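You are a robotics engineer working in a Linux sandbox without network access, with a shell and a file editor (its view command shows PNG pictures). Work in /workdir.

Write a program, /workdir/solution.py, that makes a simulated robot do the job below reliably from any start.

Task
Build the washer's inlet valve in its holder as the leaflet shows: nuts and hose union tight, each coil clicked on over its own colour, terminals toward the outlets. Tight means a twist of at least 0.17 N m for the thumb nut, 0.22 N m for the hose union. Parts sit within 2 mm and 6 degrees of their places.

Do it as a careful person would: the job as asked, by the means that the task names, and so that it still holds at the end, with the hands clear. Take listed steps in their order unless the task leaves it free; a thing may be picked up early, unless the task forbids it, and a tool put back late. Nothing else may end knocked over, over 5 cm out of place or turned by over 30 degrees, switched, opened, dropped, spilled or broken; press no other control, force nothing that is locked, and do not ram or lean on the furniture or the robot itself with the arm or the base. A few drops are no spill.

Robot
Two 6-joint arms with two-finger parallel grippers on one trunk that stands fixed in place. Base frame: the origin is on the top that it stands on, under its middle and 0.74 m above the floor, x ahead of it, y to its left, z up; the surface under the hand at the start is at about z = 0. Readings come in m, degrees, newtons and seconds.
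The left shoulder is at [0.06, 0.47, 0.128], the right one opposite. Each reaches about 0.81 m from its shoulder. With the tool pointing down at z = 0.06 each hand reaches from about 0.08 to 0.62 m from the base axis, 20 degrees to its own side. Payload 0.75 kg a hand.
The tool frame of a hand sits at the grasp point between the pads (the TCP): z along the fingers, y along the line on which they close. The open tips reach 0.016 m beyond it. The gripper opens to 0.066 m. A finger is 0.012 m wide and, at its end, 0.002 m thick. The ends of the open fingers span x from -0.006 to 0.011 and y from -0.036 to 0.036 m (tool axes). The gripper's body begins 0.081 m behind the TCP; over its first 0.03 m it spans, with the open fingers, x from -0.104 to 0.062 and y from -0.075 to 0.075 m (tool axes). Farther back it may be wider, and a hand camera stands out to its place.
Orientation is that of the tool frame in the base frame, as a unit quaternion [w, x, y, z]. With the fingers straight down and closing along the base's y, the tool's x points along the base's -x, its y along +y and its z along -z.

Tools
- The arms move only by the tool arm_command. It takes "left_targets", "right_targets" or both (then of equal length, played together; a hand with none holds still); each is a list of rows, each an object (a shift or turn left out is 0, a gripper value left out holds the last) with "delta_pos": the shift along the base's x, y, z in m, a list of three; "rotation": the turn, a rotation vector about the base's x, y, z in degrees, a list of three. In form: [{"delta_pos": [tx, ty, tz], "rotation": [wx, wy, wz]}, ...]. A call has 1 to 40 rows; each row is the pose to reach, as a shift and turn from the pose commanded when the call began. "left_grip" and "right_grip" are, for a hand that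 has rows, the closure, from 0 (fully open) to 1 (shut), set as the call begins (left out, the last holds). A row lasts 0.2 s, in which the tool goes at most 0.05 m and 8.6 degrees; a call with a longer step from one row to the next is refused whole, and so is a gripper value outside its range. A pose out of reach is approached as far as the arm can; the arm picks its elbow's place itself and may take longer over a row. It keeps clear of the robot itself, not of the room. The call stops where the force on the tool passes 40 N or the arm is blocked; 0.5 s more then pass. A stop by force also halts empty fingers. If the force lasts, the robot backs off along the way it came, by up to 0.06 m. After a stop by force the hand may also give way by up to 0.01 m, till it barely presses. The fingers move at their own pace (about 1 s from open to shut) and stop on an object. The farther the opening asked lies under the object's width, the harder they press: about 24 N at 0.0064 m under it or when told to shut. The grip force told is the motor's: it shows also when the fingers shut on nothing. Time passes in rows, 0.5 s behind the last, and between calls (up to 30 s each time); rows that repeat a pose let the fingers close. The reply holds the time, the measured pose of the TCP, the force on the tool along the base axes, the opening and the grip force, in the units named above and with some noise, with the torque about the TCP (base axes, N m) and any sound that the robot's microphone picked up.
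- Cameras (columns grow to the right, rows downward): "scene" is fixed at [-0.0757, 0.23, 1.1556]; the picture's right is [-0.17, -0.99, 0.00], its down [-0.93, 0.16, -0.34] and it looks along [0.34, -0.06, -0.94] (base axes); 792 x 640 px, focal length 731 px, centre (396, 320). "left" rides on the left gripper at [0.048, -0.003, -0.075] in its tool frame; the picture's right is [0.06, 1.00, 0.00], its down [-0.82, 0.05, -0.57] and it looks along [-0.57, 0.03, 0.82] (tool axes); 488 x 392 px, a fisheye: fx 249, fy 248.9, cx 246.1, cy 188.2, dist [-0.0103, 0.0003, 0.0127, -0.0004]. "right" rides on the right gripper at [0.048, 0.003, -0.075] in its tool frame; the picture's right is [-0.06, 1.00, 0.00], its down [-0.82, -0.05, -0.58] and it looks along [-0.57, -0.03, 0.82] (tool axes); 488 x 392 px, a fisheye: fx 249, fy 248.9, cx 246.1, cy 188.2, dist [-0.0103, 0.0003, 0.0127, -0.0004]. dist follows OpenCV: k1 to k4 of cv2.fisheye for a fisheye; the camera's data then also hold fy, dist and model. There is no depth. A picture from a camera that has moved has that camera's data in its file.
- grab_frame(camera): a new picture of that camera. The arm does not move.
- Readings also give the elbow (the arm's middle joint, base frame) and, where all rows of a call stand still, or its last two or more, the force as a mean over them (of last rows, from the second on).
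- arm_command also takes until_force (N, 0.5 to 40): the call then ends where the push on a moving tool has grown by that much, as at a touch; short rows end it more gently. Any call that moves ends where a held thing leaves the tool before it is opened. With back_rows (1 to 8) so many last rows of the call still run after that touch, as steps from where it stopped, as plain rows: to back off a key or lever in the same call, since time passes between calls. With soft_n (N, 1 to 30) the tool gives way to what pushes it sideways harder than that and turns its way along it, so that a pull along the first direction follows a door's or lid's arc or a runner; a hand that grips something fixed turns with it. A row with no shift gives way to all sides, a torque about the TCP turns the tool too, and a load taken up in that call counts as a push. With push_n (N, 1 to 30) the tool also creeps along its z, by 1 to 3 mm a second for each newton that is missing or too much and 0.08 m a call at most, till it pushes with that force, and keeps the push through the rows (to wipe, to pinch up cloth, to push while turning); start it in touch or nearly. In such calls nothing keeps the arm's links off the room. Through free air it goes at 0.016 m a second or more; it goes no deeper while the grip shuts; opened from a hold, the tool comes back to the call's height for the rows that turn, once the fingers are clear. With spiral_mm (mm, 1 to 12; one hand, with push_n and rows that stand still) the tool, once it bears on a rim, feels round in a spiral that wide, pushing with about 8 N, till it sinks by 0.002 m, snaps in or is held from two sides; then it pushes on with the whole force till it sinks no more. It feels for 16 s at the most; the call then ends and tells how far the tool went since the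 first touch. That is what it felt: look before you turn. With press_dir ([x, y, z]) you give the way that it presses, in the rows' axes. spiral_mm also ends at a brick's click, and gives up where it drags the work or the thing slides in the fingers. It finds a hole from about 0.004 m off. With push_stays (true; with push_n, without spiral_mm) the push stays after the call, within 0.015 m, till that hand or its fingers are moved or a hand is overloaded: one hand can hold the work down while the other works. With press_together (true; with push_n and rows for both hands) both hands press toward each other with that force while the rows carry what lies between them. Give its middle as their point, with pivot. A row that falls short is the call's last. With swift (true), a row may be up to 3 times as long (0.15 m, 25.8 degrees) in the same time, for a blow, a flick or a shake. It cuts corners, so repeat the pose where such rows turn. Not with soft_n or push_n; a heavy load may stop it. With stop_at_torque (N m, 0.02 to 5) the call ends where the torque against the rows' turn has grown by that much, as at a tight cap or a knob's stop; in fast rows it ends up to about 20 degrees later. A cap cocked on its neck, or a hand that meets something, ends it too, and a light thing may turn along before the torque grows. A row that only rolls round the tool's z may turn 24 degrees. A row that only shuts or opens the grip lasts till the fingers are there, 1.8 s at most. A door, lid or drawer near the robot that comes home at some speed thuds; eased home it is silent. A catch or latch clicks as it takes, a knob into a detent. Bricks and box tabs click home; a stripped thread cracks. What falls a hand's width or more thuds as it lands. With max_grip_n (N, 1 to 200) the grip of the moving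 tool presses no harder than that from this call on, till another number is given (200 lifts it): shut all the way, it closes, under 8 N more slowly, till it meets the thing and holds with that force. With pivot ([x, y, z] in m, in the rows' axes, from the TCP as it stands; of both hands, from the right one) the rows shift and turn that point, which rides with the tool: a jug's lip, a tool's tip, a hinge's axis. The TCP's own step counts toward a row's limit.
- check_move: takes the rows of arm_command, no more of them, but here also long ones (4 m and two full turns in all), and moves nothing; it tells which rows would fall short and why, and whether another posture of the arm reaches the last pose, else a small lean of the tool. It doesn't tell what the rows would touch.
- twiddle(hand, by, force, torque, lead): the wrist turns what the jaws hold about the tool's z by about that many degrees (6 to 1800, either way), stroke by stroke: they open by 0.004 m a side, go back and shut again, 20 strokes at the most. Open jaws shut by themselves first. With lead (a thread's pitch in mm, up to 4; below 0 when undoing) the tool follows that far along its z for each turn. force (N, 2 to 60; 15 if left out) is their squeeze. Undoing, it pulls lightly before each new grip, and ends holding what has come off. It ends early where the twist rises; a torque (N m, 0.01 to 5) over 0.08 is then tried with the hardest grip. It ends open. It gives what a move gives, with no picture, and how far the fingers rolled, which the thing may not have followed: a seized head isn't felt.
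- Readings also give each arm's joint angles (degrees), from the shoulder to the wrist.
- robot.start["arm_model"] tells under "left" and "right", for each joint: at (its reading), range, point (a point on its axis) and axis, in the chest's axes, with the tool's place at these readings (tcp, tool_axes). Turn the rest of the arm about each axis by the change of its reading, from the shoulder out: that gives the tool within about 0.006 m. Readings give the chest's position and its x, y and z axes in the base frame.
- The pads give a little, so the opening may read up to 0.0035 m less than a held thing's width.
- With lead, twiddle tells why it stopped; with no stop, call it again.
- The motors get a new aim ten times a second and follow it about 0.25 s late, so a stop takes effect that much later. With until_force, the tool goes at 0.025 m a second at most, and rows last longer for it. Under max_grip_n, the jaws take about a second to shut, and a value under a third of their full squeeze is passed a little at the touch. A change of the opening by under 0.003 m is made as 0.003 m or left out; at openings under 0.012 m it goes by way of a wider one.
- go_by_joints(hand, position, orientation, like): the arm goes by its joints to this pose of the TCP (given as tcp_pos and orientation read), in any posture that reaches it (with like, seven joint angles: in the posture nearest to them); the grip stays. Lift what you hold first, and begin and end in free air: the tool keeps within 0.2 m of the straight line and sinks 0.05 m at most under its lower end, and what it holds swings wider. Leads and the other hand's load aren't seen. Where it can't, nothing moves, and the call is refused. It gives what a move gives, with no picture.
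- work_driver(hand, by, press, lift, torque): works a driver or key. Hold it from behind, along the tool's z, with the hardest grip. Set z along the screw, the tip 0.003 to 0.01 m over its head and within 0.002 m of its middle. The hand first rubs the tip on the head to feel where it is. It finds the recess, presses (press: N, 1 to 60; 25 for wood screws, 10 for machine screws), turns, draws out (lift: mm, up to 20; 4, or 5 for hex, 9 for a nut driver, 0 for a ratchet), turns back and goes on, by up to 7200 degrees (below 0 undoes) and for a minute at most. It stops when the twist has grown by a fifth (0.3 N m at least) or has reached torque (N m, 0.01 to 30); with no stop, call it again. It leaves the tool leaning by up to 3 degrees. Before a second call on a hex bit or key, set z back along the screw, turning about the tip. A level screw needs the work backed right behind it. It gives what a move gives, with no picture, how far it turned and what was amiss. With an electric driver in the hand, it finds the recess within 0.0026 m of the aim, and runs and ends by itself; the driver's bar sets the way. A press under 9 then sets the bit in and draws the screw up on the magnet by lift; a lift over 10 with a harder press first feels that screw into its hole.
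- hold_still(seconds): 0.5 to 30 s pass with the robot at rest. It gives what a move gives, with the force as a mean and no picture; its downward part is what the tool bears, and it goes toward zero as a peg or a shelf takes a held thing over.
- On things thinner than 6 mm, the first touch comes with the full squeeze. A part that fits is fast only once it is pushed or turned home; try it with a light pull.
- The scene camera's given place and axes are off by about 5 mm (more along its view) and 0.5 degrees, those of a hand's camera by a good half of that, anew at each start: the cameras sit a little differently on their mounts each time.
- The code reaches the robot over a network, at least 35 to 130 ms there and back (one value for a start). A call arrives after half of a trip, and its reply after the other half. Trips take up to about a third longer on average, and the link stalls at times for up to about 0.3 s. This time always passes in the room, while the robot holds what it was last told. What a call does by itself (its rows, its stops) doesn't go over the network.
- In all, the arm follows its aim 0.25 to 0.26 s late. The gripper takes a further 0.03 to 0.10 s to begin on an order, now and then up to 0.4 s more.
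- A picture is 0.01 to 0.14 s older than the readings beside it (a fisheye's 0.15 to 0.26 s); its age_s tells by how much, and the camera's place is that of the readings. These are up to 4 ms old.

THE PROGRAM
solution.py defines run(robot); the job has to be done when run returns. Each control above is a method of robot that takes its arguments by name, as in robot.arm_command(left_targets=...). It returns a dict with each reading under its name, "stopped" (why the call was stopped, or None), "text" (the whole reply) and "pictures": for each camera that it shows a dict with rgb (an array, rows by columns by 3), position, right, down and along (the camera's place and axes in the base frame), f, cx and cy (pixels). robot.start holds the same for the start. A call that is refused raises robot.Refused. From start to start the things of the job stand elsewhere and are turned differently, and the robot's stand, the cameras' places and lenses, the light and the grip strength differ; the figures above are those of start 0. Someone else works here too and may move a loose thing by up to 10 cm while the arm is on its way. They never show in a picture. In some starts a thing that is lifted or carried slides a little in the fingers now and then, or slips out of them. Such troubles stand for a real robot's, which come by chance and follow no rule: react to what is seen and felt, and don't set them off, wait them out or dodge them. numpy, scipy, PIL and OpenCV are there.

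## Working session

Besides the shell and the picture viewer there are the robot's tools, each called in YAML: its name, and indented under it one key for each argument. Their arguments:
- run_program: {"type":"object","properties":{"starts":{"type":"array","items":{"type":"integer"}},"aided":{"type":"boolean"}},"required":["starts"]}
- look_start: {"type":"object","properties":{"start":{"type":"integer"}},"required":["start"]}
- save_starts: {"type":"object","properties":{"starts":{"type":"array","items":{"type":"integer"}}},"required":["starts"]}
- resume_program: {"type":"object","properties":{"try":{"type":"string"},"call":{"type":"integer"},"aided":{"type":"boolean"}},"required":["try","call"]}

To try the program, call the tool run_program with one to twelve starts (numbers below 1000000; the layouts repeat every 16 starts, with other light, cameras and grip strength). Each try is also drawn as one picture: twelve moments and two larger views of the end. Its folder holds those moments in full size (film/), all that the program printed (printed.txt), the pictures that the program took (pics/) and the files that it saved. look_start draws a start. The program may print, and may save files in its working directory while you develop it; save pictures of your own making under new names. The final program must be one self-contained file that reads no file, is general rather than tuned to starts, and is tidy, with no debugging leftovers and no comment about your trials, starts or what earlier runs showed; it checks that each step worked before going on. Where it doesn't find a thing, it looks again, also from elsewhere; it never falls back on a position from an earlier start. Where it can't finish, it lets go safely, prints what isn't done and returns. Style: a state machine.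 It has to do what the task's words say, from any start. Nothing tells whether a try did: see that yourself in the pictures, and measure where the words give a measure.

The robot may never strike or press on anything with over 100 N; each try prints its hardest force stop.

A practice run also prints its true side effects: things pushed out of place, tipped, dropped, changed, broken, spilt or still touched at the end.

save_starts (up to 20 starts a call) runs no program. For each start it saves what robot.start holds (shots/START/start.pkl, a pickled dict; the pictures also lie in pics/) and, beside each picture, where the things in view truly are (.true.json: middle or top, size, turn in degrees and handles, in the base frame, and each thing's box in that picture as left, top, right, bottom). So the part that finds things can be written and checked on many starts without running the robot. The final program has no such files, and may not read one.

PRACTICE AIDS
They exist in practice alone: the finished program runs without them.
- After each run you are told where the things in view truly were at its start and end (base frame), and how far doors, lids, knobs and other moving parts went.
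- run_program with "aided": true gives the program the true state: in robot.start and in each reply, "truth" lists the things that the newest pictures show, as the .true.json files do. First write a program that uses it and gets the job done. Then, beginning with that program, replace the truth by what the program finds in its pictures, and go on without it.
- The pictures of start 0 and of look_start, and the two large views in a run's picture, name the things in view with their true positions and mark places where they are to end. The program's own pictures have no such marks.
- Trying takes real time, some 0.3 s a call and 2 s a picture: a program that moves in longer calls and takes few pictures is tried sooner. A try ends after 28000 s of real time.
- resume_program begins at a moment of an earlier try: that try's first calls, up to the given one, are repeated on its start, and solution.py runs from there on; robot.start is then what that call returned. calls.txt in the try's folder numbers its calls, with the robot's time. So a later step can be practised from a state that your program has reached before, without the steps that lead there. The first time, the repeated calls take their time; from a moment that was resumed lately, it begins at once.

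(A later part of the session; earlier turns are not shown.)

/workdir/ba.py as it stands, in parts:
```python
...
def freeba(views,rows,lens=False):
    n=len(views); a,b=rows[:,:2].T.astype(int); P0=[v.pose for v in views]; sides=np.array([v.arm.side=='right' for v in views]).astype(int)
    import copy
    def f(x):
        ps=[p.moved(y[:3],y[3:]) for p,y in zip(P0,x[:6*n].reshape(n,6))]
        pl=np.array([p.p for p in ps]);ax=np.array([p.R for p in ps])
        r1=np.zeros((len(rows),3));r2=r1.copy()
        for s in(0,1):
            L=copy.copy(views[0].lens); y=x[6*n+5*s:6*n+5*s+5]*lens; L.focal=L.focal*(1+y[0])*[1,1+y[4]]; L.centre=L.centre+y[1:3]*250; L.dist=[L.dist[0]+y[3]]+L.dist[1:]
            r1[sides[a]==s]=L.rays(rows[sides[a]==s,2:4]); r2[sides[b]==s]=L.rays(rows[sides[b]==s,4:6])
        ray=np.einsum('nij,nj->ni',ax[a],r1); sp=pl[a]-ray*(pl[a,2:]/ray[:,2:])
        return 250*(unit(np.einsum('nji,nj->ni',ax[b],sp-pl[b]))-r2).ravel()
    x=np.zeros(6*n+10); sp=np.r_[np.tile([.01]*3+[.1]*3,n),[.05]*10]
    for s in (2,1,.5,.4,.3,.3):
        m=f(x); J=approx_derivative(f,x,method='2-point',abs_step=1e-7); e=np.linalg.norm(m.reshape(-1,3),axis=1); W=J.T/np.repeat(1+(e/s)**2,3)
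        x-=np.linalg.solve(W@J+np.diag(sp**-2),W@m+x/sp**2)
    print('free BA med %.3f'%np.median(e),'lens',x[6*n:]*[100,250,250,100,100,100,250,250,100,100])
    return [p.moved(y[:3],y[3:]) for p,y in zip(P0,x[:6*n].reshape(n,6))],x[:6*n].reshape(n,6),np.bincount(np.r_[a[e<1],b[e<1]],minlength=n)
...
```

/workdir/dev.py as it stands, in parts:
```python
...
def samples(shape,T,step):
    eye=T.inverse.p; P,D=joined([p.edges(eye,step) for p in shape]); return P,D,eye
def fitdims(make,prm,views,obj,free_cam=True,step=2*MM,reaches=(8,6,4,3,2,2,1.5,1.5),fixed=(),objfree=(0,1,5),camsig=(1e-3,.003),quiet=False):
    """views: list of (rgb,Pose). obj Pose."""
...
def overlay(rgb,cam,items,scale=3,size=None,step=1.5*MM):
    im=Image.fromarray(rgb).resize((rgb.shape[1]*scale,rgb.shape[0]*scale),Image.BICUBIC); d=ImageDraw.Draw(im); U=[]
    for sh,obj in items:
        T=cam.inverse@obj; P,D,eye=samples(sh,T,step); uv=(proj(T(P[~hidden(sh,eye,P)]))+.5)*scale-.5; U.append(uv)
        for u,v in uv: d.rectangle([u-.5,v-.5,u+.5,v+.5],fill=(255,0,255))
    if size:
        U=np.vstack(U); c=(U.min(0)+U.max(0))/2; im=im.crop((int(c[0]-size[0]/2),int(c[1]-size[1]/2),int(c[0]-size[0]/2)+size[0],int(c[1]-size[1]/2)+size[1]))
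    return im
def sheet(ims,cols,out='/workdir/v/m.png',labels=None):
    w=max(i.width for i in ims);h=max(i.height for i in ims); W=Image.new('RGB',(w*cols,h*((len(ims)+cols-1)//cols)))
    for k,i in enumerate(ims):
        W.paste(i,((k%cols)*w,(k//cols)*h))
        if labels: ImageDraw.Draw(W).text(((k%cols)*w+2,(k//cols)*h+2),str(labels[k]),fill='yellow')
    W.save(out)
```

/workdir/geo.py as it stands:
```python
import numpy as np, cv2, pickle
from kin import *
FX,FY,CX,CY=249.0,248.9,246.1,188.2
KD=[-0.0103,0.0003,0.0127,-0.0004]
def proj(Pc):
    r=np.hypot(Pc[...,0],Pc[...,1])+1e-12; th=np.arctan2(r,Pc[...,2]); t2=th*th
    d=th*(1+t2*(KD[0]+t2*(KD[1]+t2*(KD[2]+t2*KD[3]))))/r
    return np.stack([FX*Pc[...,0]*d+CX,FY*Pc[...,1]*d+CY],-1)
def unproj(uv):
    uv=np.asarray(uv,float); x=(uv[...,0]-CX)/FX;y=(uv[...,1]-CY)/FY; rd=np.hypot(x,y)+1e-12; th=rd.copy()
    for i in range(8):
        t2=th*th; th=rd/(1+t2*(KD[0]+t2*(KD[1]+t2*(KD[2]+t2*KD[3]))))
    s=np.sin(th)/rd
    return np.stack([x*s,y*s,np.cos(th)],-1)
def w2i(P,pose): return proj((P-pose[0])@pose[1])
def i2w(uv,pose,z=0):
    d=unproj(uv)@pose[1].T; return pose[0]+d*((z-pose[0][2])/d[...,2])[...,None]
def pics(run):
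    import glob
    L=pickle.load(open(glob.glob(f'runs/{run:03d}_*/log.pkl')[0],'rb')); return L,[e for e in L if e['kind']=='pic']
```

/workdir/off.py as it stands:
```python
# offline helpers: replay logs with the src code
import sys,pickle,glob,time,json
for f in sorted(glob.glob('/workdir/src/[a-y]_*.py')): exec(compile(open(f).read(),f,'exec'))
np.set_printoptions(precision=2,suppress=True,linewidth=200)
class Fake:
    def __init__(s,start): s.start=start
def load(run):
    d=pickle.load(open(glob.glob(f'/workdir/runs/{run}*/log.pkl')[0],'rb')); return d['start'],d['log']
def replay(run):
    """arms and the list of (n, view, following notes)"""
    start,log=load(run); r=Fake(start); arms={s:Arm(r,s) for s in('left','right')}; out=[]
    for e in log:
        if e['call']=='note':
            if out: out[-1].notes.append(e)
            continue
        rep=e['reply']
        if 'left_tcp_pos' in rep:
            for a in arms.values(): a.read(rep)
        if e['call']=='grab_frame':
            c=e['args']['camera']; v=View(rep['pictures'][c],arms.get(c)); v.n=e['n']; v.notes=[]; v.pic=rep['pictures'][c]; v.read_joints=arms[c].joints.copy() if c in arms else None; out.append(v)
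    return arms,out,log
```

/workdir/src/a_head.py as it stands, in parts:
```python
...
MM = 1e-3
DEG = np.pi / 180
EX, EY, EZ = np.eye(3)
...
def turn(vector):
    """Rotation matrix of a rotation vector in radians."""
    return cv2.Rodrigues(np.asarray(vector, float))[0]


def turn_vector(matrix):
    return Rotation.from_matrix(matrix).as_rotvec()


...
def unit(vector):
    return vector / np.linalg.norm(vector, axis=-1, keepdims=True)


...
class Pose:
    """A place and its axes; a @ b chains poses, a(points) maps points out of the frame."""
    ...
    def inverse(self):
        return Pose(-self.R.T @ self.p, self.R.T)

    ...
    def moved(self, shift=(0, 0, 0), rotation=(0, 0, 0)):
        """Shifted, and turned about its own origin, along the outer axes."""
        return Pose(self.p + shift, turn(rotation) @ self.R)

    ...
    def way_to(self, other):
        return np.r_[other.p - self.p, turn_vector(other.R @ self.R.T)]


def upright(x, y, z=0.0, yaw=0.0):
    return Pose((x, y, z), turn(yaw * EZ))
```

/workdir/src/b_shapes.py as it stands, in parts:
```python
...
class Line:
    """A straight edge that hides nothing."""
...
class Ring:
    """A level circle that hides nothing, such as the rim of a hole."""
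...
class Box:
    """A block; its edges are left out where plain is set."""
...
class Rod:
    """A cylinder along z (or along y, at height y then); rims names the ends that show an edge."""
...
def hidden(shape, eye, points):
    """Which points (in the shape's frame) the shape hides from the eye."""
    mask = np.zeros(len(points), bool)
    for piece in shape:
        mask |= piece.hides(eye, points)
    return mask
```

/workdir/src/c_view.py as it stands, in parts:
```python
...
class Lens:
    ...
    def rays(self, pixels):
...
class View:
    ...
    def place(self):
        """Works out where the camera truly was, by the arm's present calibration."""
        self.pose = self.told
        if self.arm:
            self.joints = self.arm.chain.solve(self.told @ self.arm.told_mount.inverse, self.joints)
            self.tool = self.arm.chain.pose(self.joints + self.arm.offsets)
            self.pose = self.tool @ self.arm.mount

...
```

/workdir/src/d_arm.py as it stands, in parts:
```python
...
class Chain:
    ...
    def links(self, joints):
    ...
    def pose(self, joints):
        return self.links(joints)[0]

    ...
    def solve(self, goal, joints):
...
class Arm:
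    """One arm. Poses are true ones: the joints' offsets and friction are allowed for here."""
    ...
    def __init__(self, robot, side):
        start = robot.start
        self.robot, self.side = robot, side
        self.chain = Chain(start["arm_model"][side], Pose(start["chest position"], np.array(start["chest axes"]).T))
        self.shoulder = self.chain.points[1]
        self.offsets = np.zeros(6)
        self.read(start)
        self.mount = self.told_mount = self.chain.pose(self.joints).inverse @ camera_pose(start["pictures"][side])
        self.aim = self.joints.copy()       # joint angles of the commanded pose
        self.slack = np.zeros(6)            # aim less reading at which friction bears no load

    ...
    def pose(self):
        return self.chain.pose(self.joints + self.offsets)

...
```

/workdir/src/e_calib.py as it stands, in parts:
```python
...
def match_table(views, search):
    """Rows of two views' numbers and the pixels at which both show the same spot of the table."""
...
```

```bash
cd /workdir && cat > t.py <<'EOF'
from ba import *
from scipy.sparse import lil_matrix
from scipy.optimize._numdiff import group_columns
a1,V1,_=replay('010');a2,V2,_=replay('011')
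V1=[v for v in V1 if v.arm and v.notes and v.notes[0]['kind']!='grip']; V2=[v for v in V2 if v.arm and v.notes and v.notes[0]['kind']!='grip']
L,R=a1['left'],a2['right']; V=V1+V2
for a,vs in((L,V1),(R,V2)):
    m=np.mean([a.told_mount.way_to(a.chain.pose(v.read_joints).inverse@v.told) for v in vs],0); print(m[:3]*1000,np.degrees(m[3:])); a.told_mount=a.told_mount.moved(m[:3],m[3:])
    print(a.told_mount.p*1000,np.degrees(turn_vector(a.told_mount.R)))
vals,rows=pickle.load(open('cal10.pkl','rb'))
for a,v in zip((L,R),vals.reshape(2,12)): a.offsets=v[:6]; a.mount=a.told_mount.moved(v[6:9],v[9:])
for v in V: v.place()
print(np.degrees(np.abs([v.joints-v.read_joints for v in V])).mean(0))
def ba(views,rows):
    n=len(views); a,b=rows[:,:2].T.astype(int); P0=[v.pose for v in views]; r1=views[0].lens.rays(rows[:,2:4]); r2=views[0].lens.rays(rows[:,4:6])
    def f(x):
        ps=[p.moved(y[:3],y[3:]) for p,y in zip(P0,x.reshape(n,6))]
        pl=np.array([p.p for p in ps]);ax=np.array([p.R for p in ps])
        ray=np.einsum('nij,nj->ni',ax[a],r1); sp=pl[a]-ray*(pl[a,2:]/ray[:,2:])
        return 250*(unit(np.einsum('nji,nj->ni',ax[b],sp-pl[b]))-r2).ravel()
    S=lil_matrix((3*len(rows),6*n))
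    for k in range(len(rows)): S[3*k:3*k+3,6*a[k]:6*a[k]+6]=1;S[3*k:3*k+3,6*b[k]:6*b[k]+6]=1
    S=S.tocsr(); gr=group_columns(S); x=np.zeros(6*n); sp=np.tile([.01]*3+[.1]*3,n)
    for s in (2,1,.5,.4,.3,.3,.3):
        m=f(x); J=approx_derivative(f,x,method='2-point',abs_step=1e-7,sparsity=(S,gr)); e=np.linalg.norm(m.reshape(-1,3),axis=1); W=J.T.multiply(1/np.repeat(1+(e/s)**2,3))
        x-=np.linalg.solve((W@J).toarray()+np.diag(sp**-2),W@m+x/sp**2)
    print('free BA med %.3f'%np.median(e))
    return [p.moved(y[:3],y[3:]) for p,y in zip(P0,x.reshape(n,6))],np.bincount(np.r_[a[e<1],b[e<1]],minlength=n)
P,c=ba(V,rows)
for v,p in zip(V,P): v.pose=p
rows=match_table(V,4); P,c=ba(V,rows)
pickle.dump(dict(views=[dict(side=v.arm.side,q=v.joints,p=p.p,R=p.R,cnt=k,rgb=v.rgb,tag=v.notes[0].get('tag','cal'),n=v.n) for v,p,k in zip(V,P,c)],rows=rows,mounts={a.side:(a.told_mount.p,a.told_mount.R) for a in(L,R)}),open('ba10.pkl','wb'))
EOF
python3 t.py
cat > ef.py <<'EOF'
from off import *
from scipy.optimize import least_squares
D=pickle.load(open('ba10.pkl','rb')); st,_=load('010')
def tau(ch,q):
    T,pt,ax=ch.links(q)
    C=[(1,(pt[1]+pt[2])/2,0.8),(2,(pt[2]+pt[4])/2,0.9),(4,pt[4]+T.R[:,2]*0.08,0.8)]
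    return np.array([sum(np.cross(c-pt[j],[0,0,-9.81*m])@ax[j] for l,c,m in C if l>=j) for j in range(6)])
for side in('left','right'):
    a=Arm(Fake(st),side); M=Pose(*D['mounts'][side]); vs=[v for v in D['views'] if v['side']==side and v['cnt']>25]
    for v in vs: v['t']=tau(a.chain,v['q'])
    print(side,len(vs),np.std([v['t'] for v in vs],0),np.mean([v['t'] for v in vs],0))
    for mode in range(6):
        def f(x):
            out=[]
            for v in vs:
                q=v['q']+x[:6]
                if mode in(1,2,3): q=q+x[16:22]*v['t']
                if mode==2: q=q+x[22:28]*np.tanh(v['t']/.03)
                if mode in(3,4): q=q+x[28:34]*(v['q']-a.chain.start)
                if mode==5: q=q+x[28:34]*np.sin(v['q'])+x[22:28]*np.cos(v['q'])
                c=a.chain.pose(q)@M.moved(x[6:9],x[9:12]); G=turn(x[12]*EZ); g=Pose(G@v['p']*(1+x[15])+[x[13],x[14],0],G@v['R'])
                out.append(c.way_to(g)*np.repeat([1000,150],3))
            return np.r_[np.ravel(out),x*5]
        r=least_squares(f,np.zeros(34),loss='soft_l1',f_scale=.5); e=r.fun[:6*len(vs)].reshape(-1,6); e[:,3:]*=57.3/150; x=r.x
        print(mode,'rms',e.std(0),'off',np.degrees(x[:6]),'mount',x[6:9]*1000,np.degrees(x[9:12]),'scale %.2f'%(x[15]*100),'\n    sag',np.degrees(x[16:22]),'play',np.degrees(x[22:28]),np.degrees(x[28:]))
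EOF
python3 ef.py
```

```text
[-0.1   0.05  0.09] [-0.02  0.02  0.04]
[ 47.54  -3.05 -74.81] [-28.11 -26.48  83.69]
[ 0.47 -0.34 -0.08] [0.04 0.03 0.01]
[ 47.58   2.59 -74.21] [-26.85 -28.6   90.25]
[0.04 0.04 0.06 0.06 0.04 0.07]
free BA med 0.226
free BA med 0.213
left 47 [0.   2.16 0.27 0.07 0.11 0.  ] [ 0.    4.43  3.21 -0.    0.01  0.  ]
0 rms [0.4  0.4  0.44 0.16 0.09 0.07] off [-0.9  -0.32  0.13  2.35  0.09 -0.67] mount [-3.24  2.32  0.38] [-0.1  -0.19  0.66] scale -0.02 
    sag [0. 0. 0. 0. 0. 0.] play [0. 0. 0. 0. 0. 0.] [0. 0. 0. 0. 0. 0.]
1 rms [0.4  0.38 0.43 0.16 0.09 0.07] off [-0.77 -0.23 -0.06  2.35  0.06 -0.67] mount [-3.28  2.32  0.19] [-0.11 -0.21  0.67] scale -0.04 
    sag [-0.   -0.01  0.06  0.06 -0.44  0.  ] play [0. 0. 0. 0. 0. 0.] [0. 0. 0. 0. 0. 0.]
2 rms [0.4  0.38 0.43 0.16 0.09 0.06] off [-0.76 -0.29 -0.05  2.35  0.05 -0.68] mount [-3.28  2.32  0.19] [-0.11 -0.22  0.67] scale -0.05 
    sag [-0.   -0.01  0.08 -0.61 -0.28  0.  ] play [-0.    0.07 -0.05  0.08 -0.02  0.  ] [0. 0. 0. 0. 0. 0.]
3 rms [0.39 0.37 0.41 0.15 0.1  0.06] off [-0.94 -0.79  0.28  2.35  0.22 -0.68] mount [-3.26  2.33  0.26] [-0.12 -0.22  0.67] scale -0.01 
    sag [ 0.    0.11 -0.04 -0.55  0.06  0.  ] play [ 0. -0. -0. -0. -0. -0.] [ 0.04 -0.68  0.   -0.2   0.19 -0.  ]
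4 rms [0.41 0.37 0.43 0.15 0.09 0.06] off [-0.81 -0.32  0.24  2.36  0.15 -0.68] mount [-3.3   2.32  0.2 ] [-0.12 -0.23  0.67] scale -0.09 
    sag [ 0.  0.  0. -0.  0. -0.] play [-0.  0.  0.  0.  0. -0.] [ 0.03 -0.1  -0.06 -0.07  0.15  0.  ]
5 rms [0.37 0.37 0.39 0.15 0.09 0.07] off [-1.14 -0.87  0.26  2.44 -0.14 -0.67] mount [-3.25  2.33  0.2 ] [-0.11 -0.22  0.67] scale -0.06 
    sag [-0. -0.  0.  0.  0. -0.] play [ 0.27  0.56  0.07 -0.09  0.02 -0.01] [ 0.32  0.02 -0.01 -0.08  0.21 -0.  ]
right 52 [0.   1.89 0.28 0.09 0.11 0.  ] [0.   5.21 3.23 0.02 0.02 0.  ]
0 rms [0.27 0.21 0.21 0.06 0.07 0.07] off [ 0.37 -0.08  0.09 -0.97 -1.52  2.09] mount [-3.16  0.06  3.31] [ 0.05 -0.09  2.09] scale 0.17 
    sag [0. 0. 0. 0. 0. 0.] play [0. 0. 0. 0. 0. 0.] [0. 0. 0. 0. 0. 0.]
1 rms [0.27 0.21 0.2  0.06 0.06 0.07] off [ 0.36 -0.14  0.18 -0.96 -1.53  2.09] mount [-3.12  0.04  3.31] [ 0.05 -0.07  2.09] scale 0.18 
    sag [-0.    0.01 -0.02 -0.27 -0.12  0.  ] play [0. 0. 0. 0. 0. 0.] [0. 0. 0. 0. 0. 0.]
2 rms [0.27 0.21 0.2  0.06 0.07 0.07] off [ 0.37 -0.07  0.1  -0.96 -1.53  2.09] mount [-3.13  0.07  3.3 ] [ 0.05 -0.07  2.09] scale 0.18 
    sag [ 0.    0.01 -0.03 -0.57 -0.29 -0.  ] play [-0.   -0.07  0.1   0.04  0.03  0.  ] [0. 0. 0. 0. 0. 0.]
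3 rms [0.27 0.21 0.2  0.06 0.06 0.06] off [ 0.34 -0.09  0.02 -0.96 -1.42  2.08] mount [-3.1   0.05  3.37] [ 0.05 -0.07  2.08] scale 0.26 
    sag [ 0.    0.01 -0.02 -0.35 -0.02 -0.  ] play [-0. -0. -0. -0.  0.  0.] [ 0.03  0.07  0.07 -0.05  0.07 -0.01]
4 rms [0.27 0.2  0.2  0.06 0.07 0.07] off [ 0.35 -0.02 -0.05 -0.97 -1.41  2.08] mount [-3.11  0.05  3.38] [ 0.05 -0.07  2.08] scale 0.25 
    sag [-0.  0. -0. -0.  0. -0.] play [ 0.  0.  0. -0. -0. -0.] [ 0.02  0.12  0.07  0.03  0.08 -0.01]
5 rms [0.27 0.2  0.2  0.06 0.07 0.07] off [ 0.42 -0.07  0.05 -0.91 -1.51  2.07] mount [-3.11  0.04  3.37] [ 0.05 -0.07  2.07] scale 0.24 
    sag [ 0.  0.  0. -0. -0. -0.] play [-0.09 -0.03 -0.08 -0.06 -0.06  0.04] [-0.12  0.11 -0.02  0.05  0.06 -0.  ]
```

```bash
cd /workdir && cat > ef2.py <<'EOF'
from off import *
from scipy.optimize import least_squares
D=pickle.load(open('ba10.pkl','rb')); st,_=load('010')
for side in('left','right'):
    a=Arm(Fake(st),side); M=Pose(*D['mounts'][side]); al=[v for v in D['views'] if v['side']==side]
    for p,v in zip(al[:1]+al,al): v['d']=np.clip((v['q']-p['q'])/DEG,-1,1)
    vs=[v for v in al if v['cnt']>25]
    def f(x):
        out=[]
        for v in vs:
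            q=v['q']+x[:6]+x[16:22]*v['d']
            c=a.chain.pose(q)@M.moved(x[6:9],x[9:12]); G=turn(x[12]*EZ); g=Pose(G@v['p']*(1+x[15])+[x[13],x[14],0],G@v['R'])
            out.append(c.way_to(g)*np.repeat([1000,150],3))
        return np.r_[np.ravel(out),x*5]
    r=least_squares(f,np.zeros(22),loss='soft_l1',f_scale=.5); e=r.fun[:6*len(vs)].reshape(-1,6); e[:,3:]*=57.3/150; x=r.x
    print('rms',e.std(0),'backlash',np.degrees(x[16:22]))
    if side=='left':
        for v,k in zip(vs,e): print(v['n'],v['tag'],v['cnt'],k)
print(st['pictures']['left']['right'],st['pictures']['left']['position'])
EOF
python3 ef2.py
```

```text
rms [0.4  0.38 0.43 0.16 0.09 0.07] backlash [ 0.01  0.02  0.02 -0.01  0.03  0.02]
4 cal 42 [-0.24  0.24  0.17  0.04 -0.08  0.01]
7 cal 61 [ 0.52  0.07  0.07  0.03 -0.02  0.02]
10 cal 59 [ 0.14  0.15  0.02  0.15  0.02 -0.  ]
13 cal 52 [-0.05  0.21 -0.28 -0.04  0.05  0.06]
16 cal 57 [ 0.77 -0.06  0.88 -0.06  0.04  0.  ]
19 cal 96 [ 0.76  0.18  0.1  -0.28  0.    0.08]
22 cal 67 [ 0.63  0.16  0.28 -0.31  0.13  0.03]
25 cal 68 [ 0.12  0.49  0.16  0.01  0.11 -0.03]
28 cal 77 [-0.13  0.45 -0.41  0.09  0.02  0.01]
31 cal 85 [ 0.13  0.46 -0.12  0.07  0.11  0.06]
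34 cal 26 [-0.01  0.23  0.26  0.04 -0.02 -0.08]
37 cal 54 [ 0.82  0.29  0.42 -0.19  0.11  0.01]
43 holder 80 [ 0.11  0.5   0.72  0.04  0.24 -0.1 ]
52 holder 59 [-0.22  0.24  0.58 -0.13  0.09 -0.06]
55 holder 36 [ 0.01 -0.21  0.37 -0.15  0.08 -0.03]
62 holder 31 [-0.65 -0.03  0.06  0.03  0.   -0.05]
65 holder 45 [-0.13 -0.17  0.   -0.21  0.12 -0.05]
68 holder 47 [-0.26 -0.66  0.56  0.09  0.01 -0.09]
78 holder 42 [-0.2  -0.2  -0.17  0.03  0.   -0.09]
81 holder 126 [-0.13 -0.2   0.07 -0.09  0.04 -0.12]
84 holder 67 [-0.05 -1.24  0.12  0.43  0.07 -0.02]
87 holder 36 [ 0.15 -0.22 -0.21 -0.05  0.11 -0.08]
92 body 46 [ 0.11  0.1  -0.76  0.17  0.02 -0.  ]
95 body 46 [ 0.28 -0.06 -0.69  0.18  0.27 -0.01]
98 body 44 [ 0.38  0.12 -1.14  0.16  0.24  0.02]
101 body 59 [-0.29 -0.04 -0.37  0.11  0.08 -0.03]
104 body 29 [ 0.06 -0.03 -0.22  0.04  0.16 -0.05]
107 body 26 [ 0.26  0.36 -0.71  0.08  0.16  0.04]
116 body 32 [ 0.21  0.52 -0.78 -0.01  0.12  0.05]
120 tube 33 [-0.22 -0.88 -0.67  0.42 -0.1   0.08]
123 tube 66 [ 0.15 -0.02 -0.36  0.1   0.08 -0.03]
126 tube 29 [ 0.05  0.17 -0.1   0.04  0.02 -0.02]
129 tube 44 [-0.88  0.09 -0.36 -0.1   0.02  0.08]
132 tube 51 [-0.7  -0.24  0.14  0.3   0.26  0.15]
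135 tube 94 [-0.15 -0.31  0.17  0.02  0.   -0.03]
138 tube 120 [ 0.35  0.04 -0.55 -0.15  0.16 -0.03]
142 dia 115 [-0.15 -0.04  0.41 -0.07 -0.07 -0.08]
145 dia 134 [-0.28  0.48  0.4  -0.15 -0.08 -0.01]
148 dia 49 [ 0.58 -0.03  0.03 -0.07  0.12 -0.08]
151 dia 150 [-0.01 -0.48  0.29 -0.07  0.12 -0.04]
154 dia 33 [-1.04 -1.17  0.15 -0.11  0.    0.14]
157 dia 95 [ 0.12 -0.19  0.86 -0.26  0.17 -0.14]
160 dia 150 [-0.14  0.08 -0.16 -0.29  0.1  -0.01]
164 strainer 67 [-0.   -0.09  0.21 -0.03 -0.01 -0.06]
167 strainer 119 [-0.29 -0.12 -0.04  0.06  0.02 -0.01]
170 strainer 64 [ 0.06 -0.09  0.07 -0.01  0.01  0.07]
173 strainer 114 [-0.78 -0.35  0.11 -0.09 -0.05  0.16]
rms [0.27 0.21 0.21 0.06 0.07 0.07] backlash [-0.    0.   -0.    0.01  0.01 -0.01]
[-0.06  1.    0.01] [0.25 0.2  0.35]
```

```bash
cd /workdir && cat > t.py <<'EOF'
from off import *
from scipy.optimize import least_squares
D=pickle.load(open('ba10.pkl','rb')); st,_=load('010')
out=[];cal={}
for side in('left','right'):
    a=Arm(Fake(st),side); M=Pose(*D['mounts'][side]); al=[v for v in D['views'] if v['side']==side]
    vs=[v for v in al if v['cnt']>25]
    def f(x):
        o=[]
        for v in vs:
            c=a.chain.pose(v['q']+x[:6])@M.moved(x[6:9],x[9:12]); G=turn(x[12]*EZ); g=Pose(G@v['p']*(1+x[15])+[x[13],x[14],0],G@v['R'])
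            o.append(c.way_to(g)*np.repeat([1000,150],3))
        return np.r_[np.ravel(o),x*np.r_[[8]*6,[80]*3,[50]*3,[50]*4]]
    x=least_squares(f,np.zeros(16),loss='soft_l1',f_scale=.5).x; print(np.degrees(x[:6]),x[6:9]*1000,np.degrees(x[9:12]),x[15]*100); cal[side]=x
    for v in al:
        T=a.chain.pose(v['q']+x[:6]); c=T@M.moved(x[6:9],x[9:12]); out.append(dict(rgb=v['rgb'],p=c.p,R=c.R,tag=v['tag'],side=side,n=v['n']))
pickle.dump(out,open('close.pkl','wb')); pickle.dump((cal,D['mounts']),open('cal0.pkl','wb'))
EOF
python3 t.py
cat > gm.py <<'EOF'
from dev import *
C=pickle.load(open('close.pkl','rb'))
def views(tag): return [(c['rgb'],Pose(c['p'],c['R'])) for c in C if c['tag']==tag]
def crop(v,pt,half=45,scale=4):
    u=proj(v[1].inverse(np.array(pt))); x,y=int(u[0]),int(u[1])
    return Image.fromarray(v[0]).crop((x-half,y-half,x+half,y+half)).resize((2*half*scale,)*2,Image.BICUBIC)
EOF
cat > t.py <<'EOF'
from gm import *
ims=[]
for tag,pt,h,s in(('nut2',(.415,-.019,.005),40,4),('union',(.358,-.274,.02),64,2.5),('coil',(.263,-.257,.013),64,2.5)):
    vs=views(tag); idx={'nut2':(0,1,2,3),'union':(1,3,4,5),'coil':(1,3,6,7)}[tag]
    for i in idx: ims.append(crop(vs[i],pt,h,1).resize((320,320),Image.BICUBIC))
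sheet(ims,4)
EOF
python3 t.py
```

```text
[-1.12 -0.32  0.13  2.34  0.09 -1.31] [-3.25  1.82  0.38] [-0.11 -0.19  0.02] -0.020550013161638174
[ 0.65 -0.08  0.09 -0.97 -1.52  4.1 ] [-3.09 -1.5   3.31] [ 0.05 -0.09  0.08] 0.16908959765624196
```

View /workdir/v/m.png

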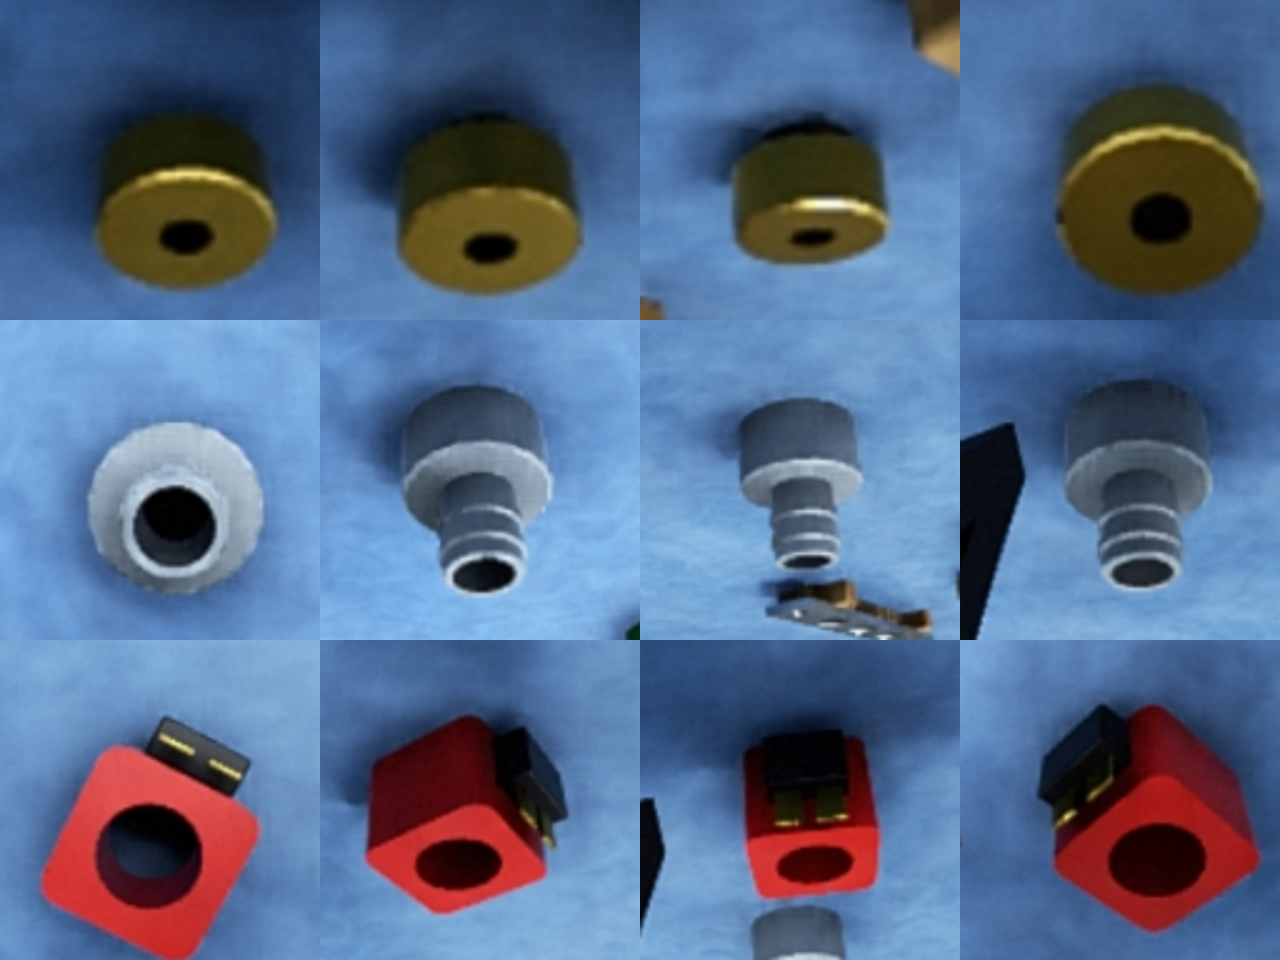

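```bash
cd /workdir && cat > t.py <<'EOF'
from gm import *
ims=[]
for tag,pt,h,idx in(('tube',(.328,.275,.022),60,(1,3,4,5)),('dia',(.177,.224,.008),44,(1,3,4,5)),('strainer',(.19,.314,.014),50,(0,1,2,3)),('plunger',(.166,-.124,.025),44,(0,1,3,4)),('seal',(.118,-.196,.024),50,(0,1,3,4))):
    vs=views(tag)
    for i in idx: ims.append(crop(vs[i],pt,h,1).resize((280,280),Image.BICUBIC))
sheet(ims,4)
EOF
python3 t.py
```

```text
(no output)
```

View /workdir/v/m.png

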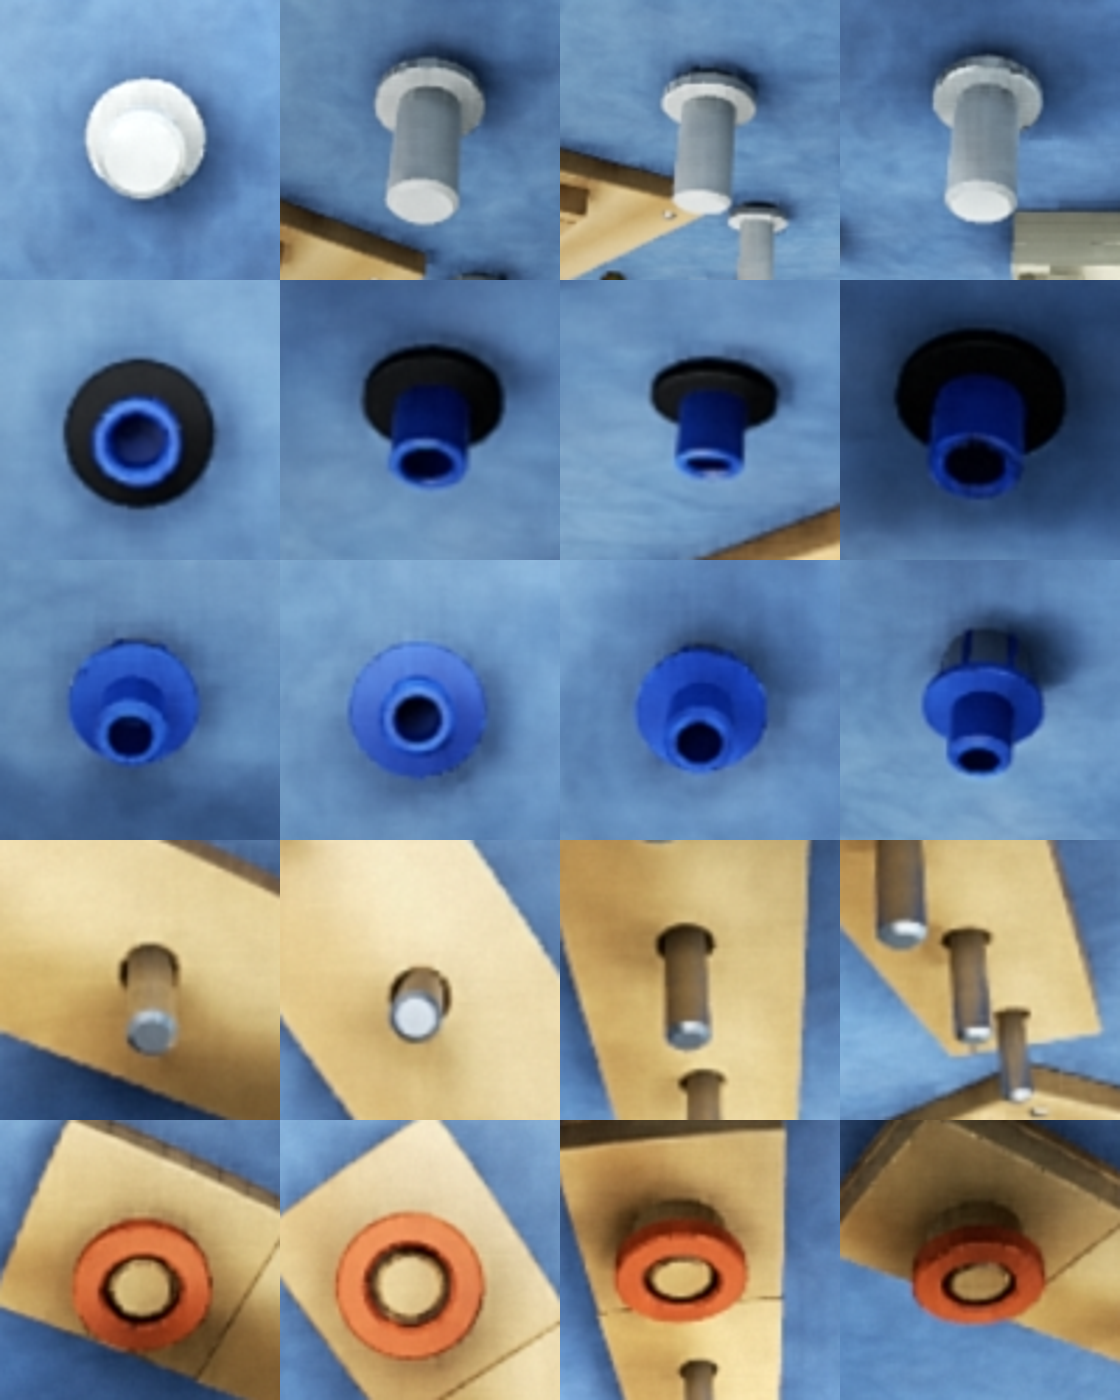

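```bash
cd /workdir && cat > t.py <<'EOF'
from gm import *
ims=[]
def go(tag,make,prm,obj,show,h=260,sc=3,**k):
    vs=views(tag); print(tag,end=' '); 
    p,o,c=fitdims(make,prm,vs,obj,step=1*MM,camsig=(.5e-3,.002),**k)
    for i in show: ims.append(overlay(vs[i][0],c[i],[(make(**p),o)],scale=sc,size=(300,300)))
go('tube',lambda R,z0,z1,r,h,rt,H:[Rod(R,(z0,z1)),Rod(r,(z1,h),rims=(0,1)),Rod(rt,(h,H),rims=(1,),sides=False)],dict(R=15,z0=2.5,z1=5,r=8,h=41,rt=7,H=42),upright(.328,.275),(1,3,4,6),reaches=(10,8,6,4,3,2,2,1.5,1.5))
go('dia',lambda R,z0,z1,r,H,ri:[Rod(R,(z0,z1)),Rod(r,(z1,H)),Ring(ri,H)],dict(R=11.5,z0=0,z1=2.5,r=6,H=16,ri=4),upright(.177,.224),(1,3,4,5),sc=4)
go('strainer',lambda R,z0,z1,r,H,ri,rb:[Rod(rb,(0,z0),rims=(0,)),Rod(R,(z0,z1)),Rod(r,(z1,H)),Ring(ri,H)],dict(R=12,z0=14,z1=16,r=5.8,H=28,ri=3.5,rb=8.8),upright(.19,.314),(0,1,2,3),sc=4)
go('nut2',lambda R,z0,H,ri,rb:[Rod(rb,(0,z0),rims=(0,)),Rod(R,(z0,H)),Ring(ri,H)],dict(R=10,z0=3,H=13,ri=3,rb=7.5),upright(.415,-.017),(0,1,2,3),sc=4,reaches=(14,10,8,6,4,3,2,2,1.5,1.5))
go('nut',lambda R,z0,H,ri,rb:[Rod(rb,(0,z0),rims=(0,)),Rod(R,(z0,H)),Ring(ri,H)],dict(R=10,z0=3,H=13,ri=3,rb=7.5),upright(.405,-.145),(),sc=4,reaches=(14,10,8,6,4,3,2,2,1.5,1.5))
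sheet(ims,4)
EOF
python3 t.py
```

```text
tube {'R': 15.07, 'z0': 8.32, 'z1': 8.54, 'r': 8.72, 'h': 40.87, 'rt': 8.81, 'H': 40.65} obj [328.66 275.14   0.  ] 0.02 mad 0.2
dia {'R': 11.67, 'z0': 0.49, 'z1': 0.77, 'r': 5.96, 'H': 14.54, 'ri': 3.97} obj [178.67 222.93  -0.  ] 0.0 mad 0.27
strainer {'R': 12.03, 'z0': 14.82, 'z1': 14.86, 'r': 5.98, 'H': 26.22, 'ri': 3.62, 'rb': 8.72} obj [190.64 312.53   0.  ] -0.0 mad 0.3
nut2 {'R': 10.88, 'z0': 4.13, 'H': 14.08, 'ri': 2.96, 'rb': 7.59} obj [416.94 -15.87   0.  ] 0.02 mad 0.25
nut {'R': 10.07, 'z0': 3.03, 'H': 13.06, 'ri': 3.11, 'rb': 8.61} obj [ 403.62 -143.64   -0.  ] 0.0 mad 0.15
```

View /workdir/v/m.png

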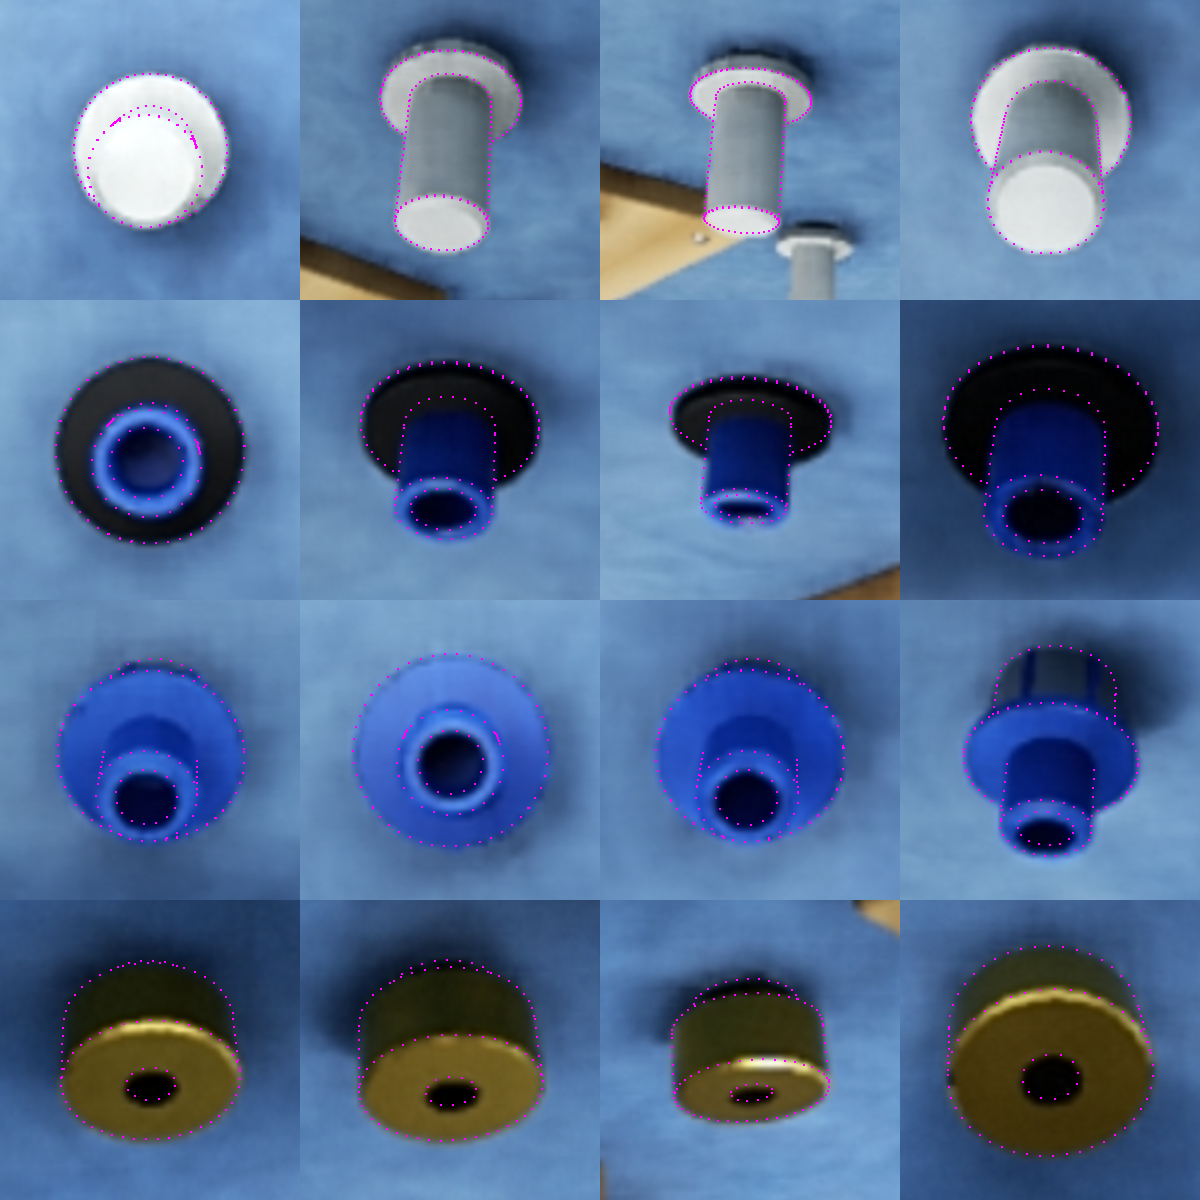

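```bash
cd /workdir && cat >> gm.py <<'EOF'
ims=[]
def go(tag,make,prm,obj,show,sc=3,size=(300,300),step=1*MM,**k):
    vs=views(tag); print(tag,end=' '); 
    p,o,c=fitdims(make,prm,vs,obj,step=step,camsig=(.5e-3,.002),**k)
    for i in show: ims.append(overlay(vs[i][0],c[i],[(make(**p),o)],scale=sc,size=size,step=2*MM))
    return p,o,c
RR=(14,10,8,6,4,3,2,2,1.5,1.5)
EOF
cat > t.py <<'EOF'
from gm import *
go('union',lambda R,h,r,H,ri,rt:[Rod(R,(0,h)),Rod(r,(h,H),rims=(0,)),Ring(rt,H),Ring(ri,H)],dict(R=16,h=20,r=8,H=44,ri=6,rt=8),upright(.358,-.274),(1,3,4,5),reaches=RR)
def coil(a,H,ri,w,d,z0,z1): return [Box((-a,a),(-a,a),(0,H),plain=True),Ring(ri,H),Box((-w,w),(-a,-d),(z0,z1))]+[Line((s*a,-11,z),(s*a,11,z)) for s in(-1,1) for z in (0,H)]+[Line((-11,s*a,z),(11,s*a,z)) for s in(-1,1) for z in (0,H)]
go('coil',coil,dict(a=15,H=26,ri=9,w=9,d=23,z0=6,z1=18),upright(.263+.004,-.257,0,-93*DEG),(1,3,6,7),reaches=RR)
go('plunger',lambda r,H,zb,rh,p:sum([[Rod(r,(zb,H),x=k*p,rims=(1,)),Ring(rh,zb,x=k*p)] for k in(-1,0,1)],[])+[Box((-60,60),(-20,20),(0,zb),plain=True)],dict(r=3.5,H=35,zb=14,rh=4.3,p=40),upright(.166,-.124,0,-123*DEG),(0,1,3,4),sc=2,reaches=RR[2:])
go('seal',lambda R,z0,H,ri:[Rod(R,(z0,H)),Ring(ri,H)],dict(R=12,z0=22,H=27,ri=7),upright(.118,-.196),(0,1,3,4),sc=4)
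sheet(ims,4)
EOF
python3 t.py
```

```text
union {'R': 17.12, 'h': 18.98, 'r': 7.88, 'H': 42.47, 'ri': 6.63, 'rt': 6.72} obj [ 361.1  -270.62    0.  ] -0.02 mad 0.49
coil {'a': 15.02, 'H': 26.1, 'ri': 9.07, 'w': 8.81, 'd': 22.76, 'z0': 4.56, 'z1': 16.2} obj [ 270.11 -255.98    0.  ] -93.15 mad 0.19
plunger {'r': 3.46, 'H': 34.42, 'zb': 14.28, 'rh': 4.39, 'p': 40.02} obj [ 168.43 -123.74    0.  ] -123.43 mad 0.53
seal {'R': 11.09, 'z0': 21.15, 'H': 26.56, 'ri': 7.86} obj [ 117.71 -195.95   -0.  ] -0.0 mad 0.86
```

View /workdir/v/m.png

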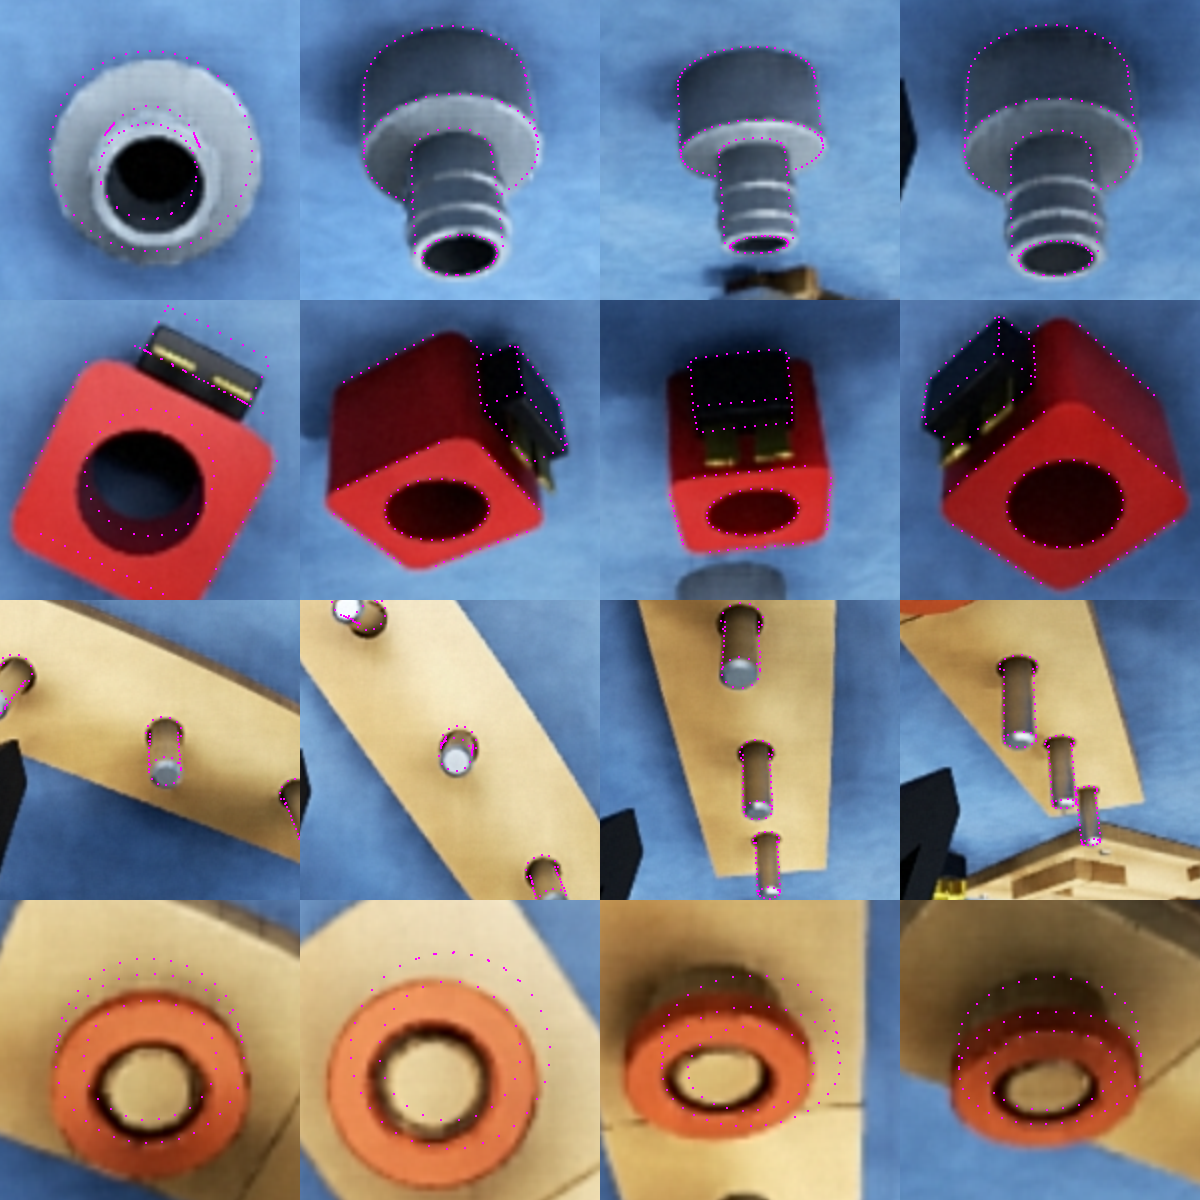

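```bash
cd /workdir && cat >> gm.py <<'EOF'
def score(shape,obj,vs):
    s=0
    for rgb,cam in vs:
        img=cv2.GaussianBlur(rgb.astype(np.float32),(0,0),1.); T=cam.inverse@obj; P,D,eye=samples(shape,T,2*MM); ok=~hidden(shape,eye,P); P,D=P[ok],D[ok]
        uv=proj(T(P)); t=unit(proj(T(P+D*1e-4))-uv+1e-12); nr=t[:,::-1]*[1,-1]
        g=lambda u:cv2.remap(img,u[:,None].astype(np.float32),None,cv2.INTER_LINEAR)[:,0]
        s+=np.sqrt(np.linalg.norm(g(uv+nr)-g(uv-nr),axis=1)).mean()
    return s
def coarse(tag,shape,obj,r=6):
    vs=views(tag); c=[obj.moved((x*MM,y*MM,0)) for x in np.arange(-r,r+.1,1) for y in np.arange(-r,r+.1,1)]
    return max(c,key=lambda o:score(shape,o,vs))
EOF
cat > t.py <<'EOF'
from gm import *
R2=(3,3,2,2,1.5,1.5,1.5)
m=lambda R,h,r,H,ri,rt:[Rod(R,(0,h)),Rod(r,(h,H),rims=(0,),sides=False),Ring(rt,H),Ring(ri,H)]; p=dict(R=17,h=19,r=8,H=43,ri=6,rt=8)
go('union',m,p,coarse('union',m(**p),upright(.360,-.272)),(0,1,4,6),reaches=R2)
def coil(a,H,ri,w,d,z0,z1): return [Box((-a,a),(-a,a),(0,H),plain=True),Ring(ri,H),Box((-w,w),(-a,-d),(z0,z1))]+[Line((s*a,-11,z),(s*a,11,z)) for s in(-1,1) for z in (0,H)]+[Line((-11,s*a,z),(11,s*a,z)) for s in(-1,1) for z in (0,H)]
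p=dict(a=15,H=26,ri=9,w=9,d=23,z0=4.5,z1=16)
go('coil',coil,p,coarse('coil',coil(**p),upright(.263+.006,-.257,0,-93*DEG)),(0,1,2,5),reaches=R2)
m=lambda R,z0,H,ri:[Rod(R,(z0,H)),Ring(ri,H)];p=dict(R=12,z0=22,H=27,ri=6.5)
go('seal',m,p,coarse('seal',m(**p),upright(.120,-.196)),(0,1,3,4),sc=4,reaches=R2)
sheet(ims,4)
EOF
python3 t.py
```

```text
union {'R': 17.55, 'h': 18.93, 'r': 8.2, 'H': 42.24, 'ri': 6.61, 'rt': 6.98} obj [ 361.63 -269.86   -0.  ] -0.0 mad 0.41
coil {'a': 15.05, 'H': 25.9, 'ri': 9.1, 'w': 8.82, 'd': 22.86, 'z0': 4.24, 'z1': 17.53} obj [ 270.75 -255.97    0.  ] -93.18 mad 0.13
seal {'R': 12.05, 'z0': 22.52, 'H': 26.24, 'ri': 6.8} obj [ 122.08 -196.63   -0.  ] -0.01 mad 0.28
```

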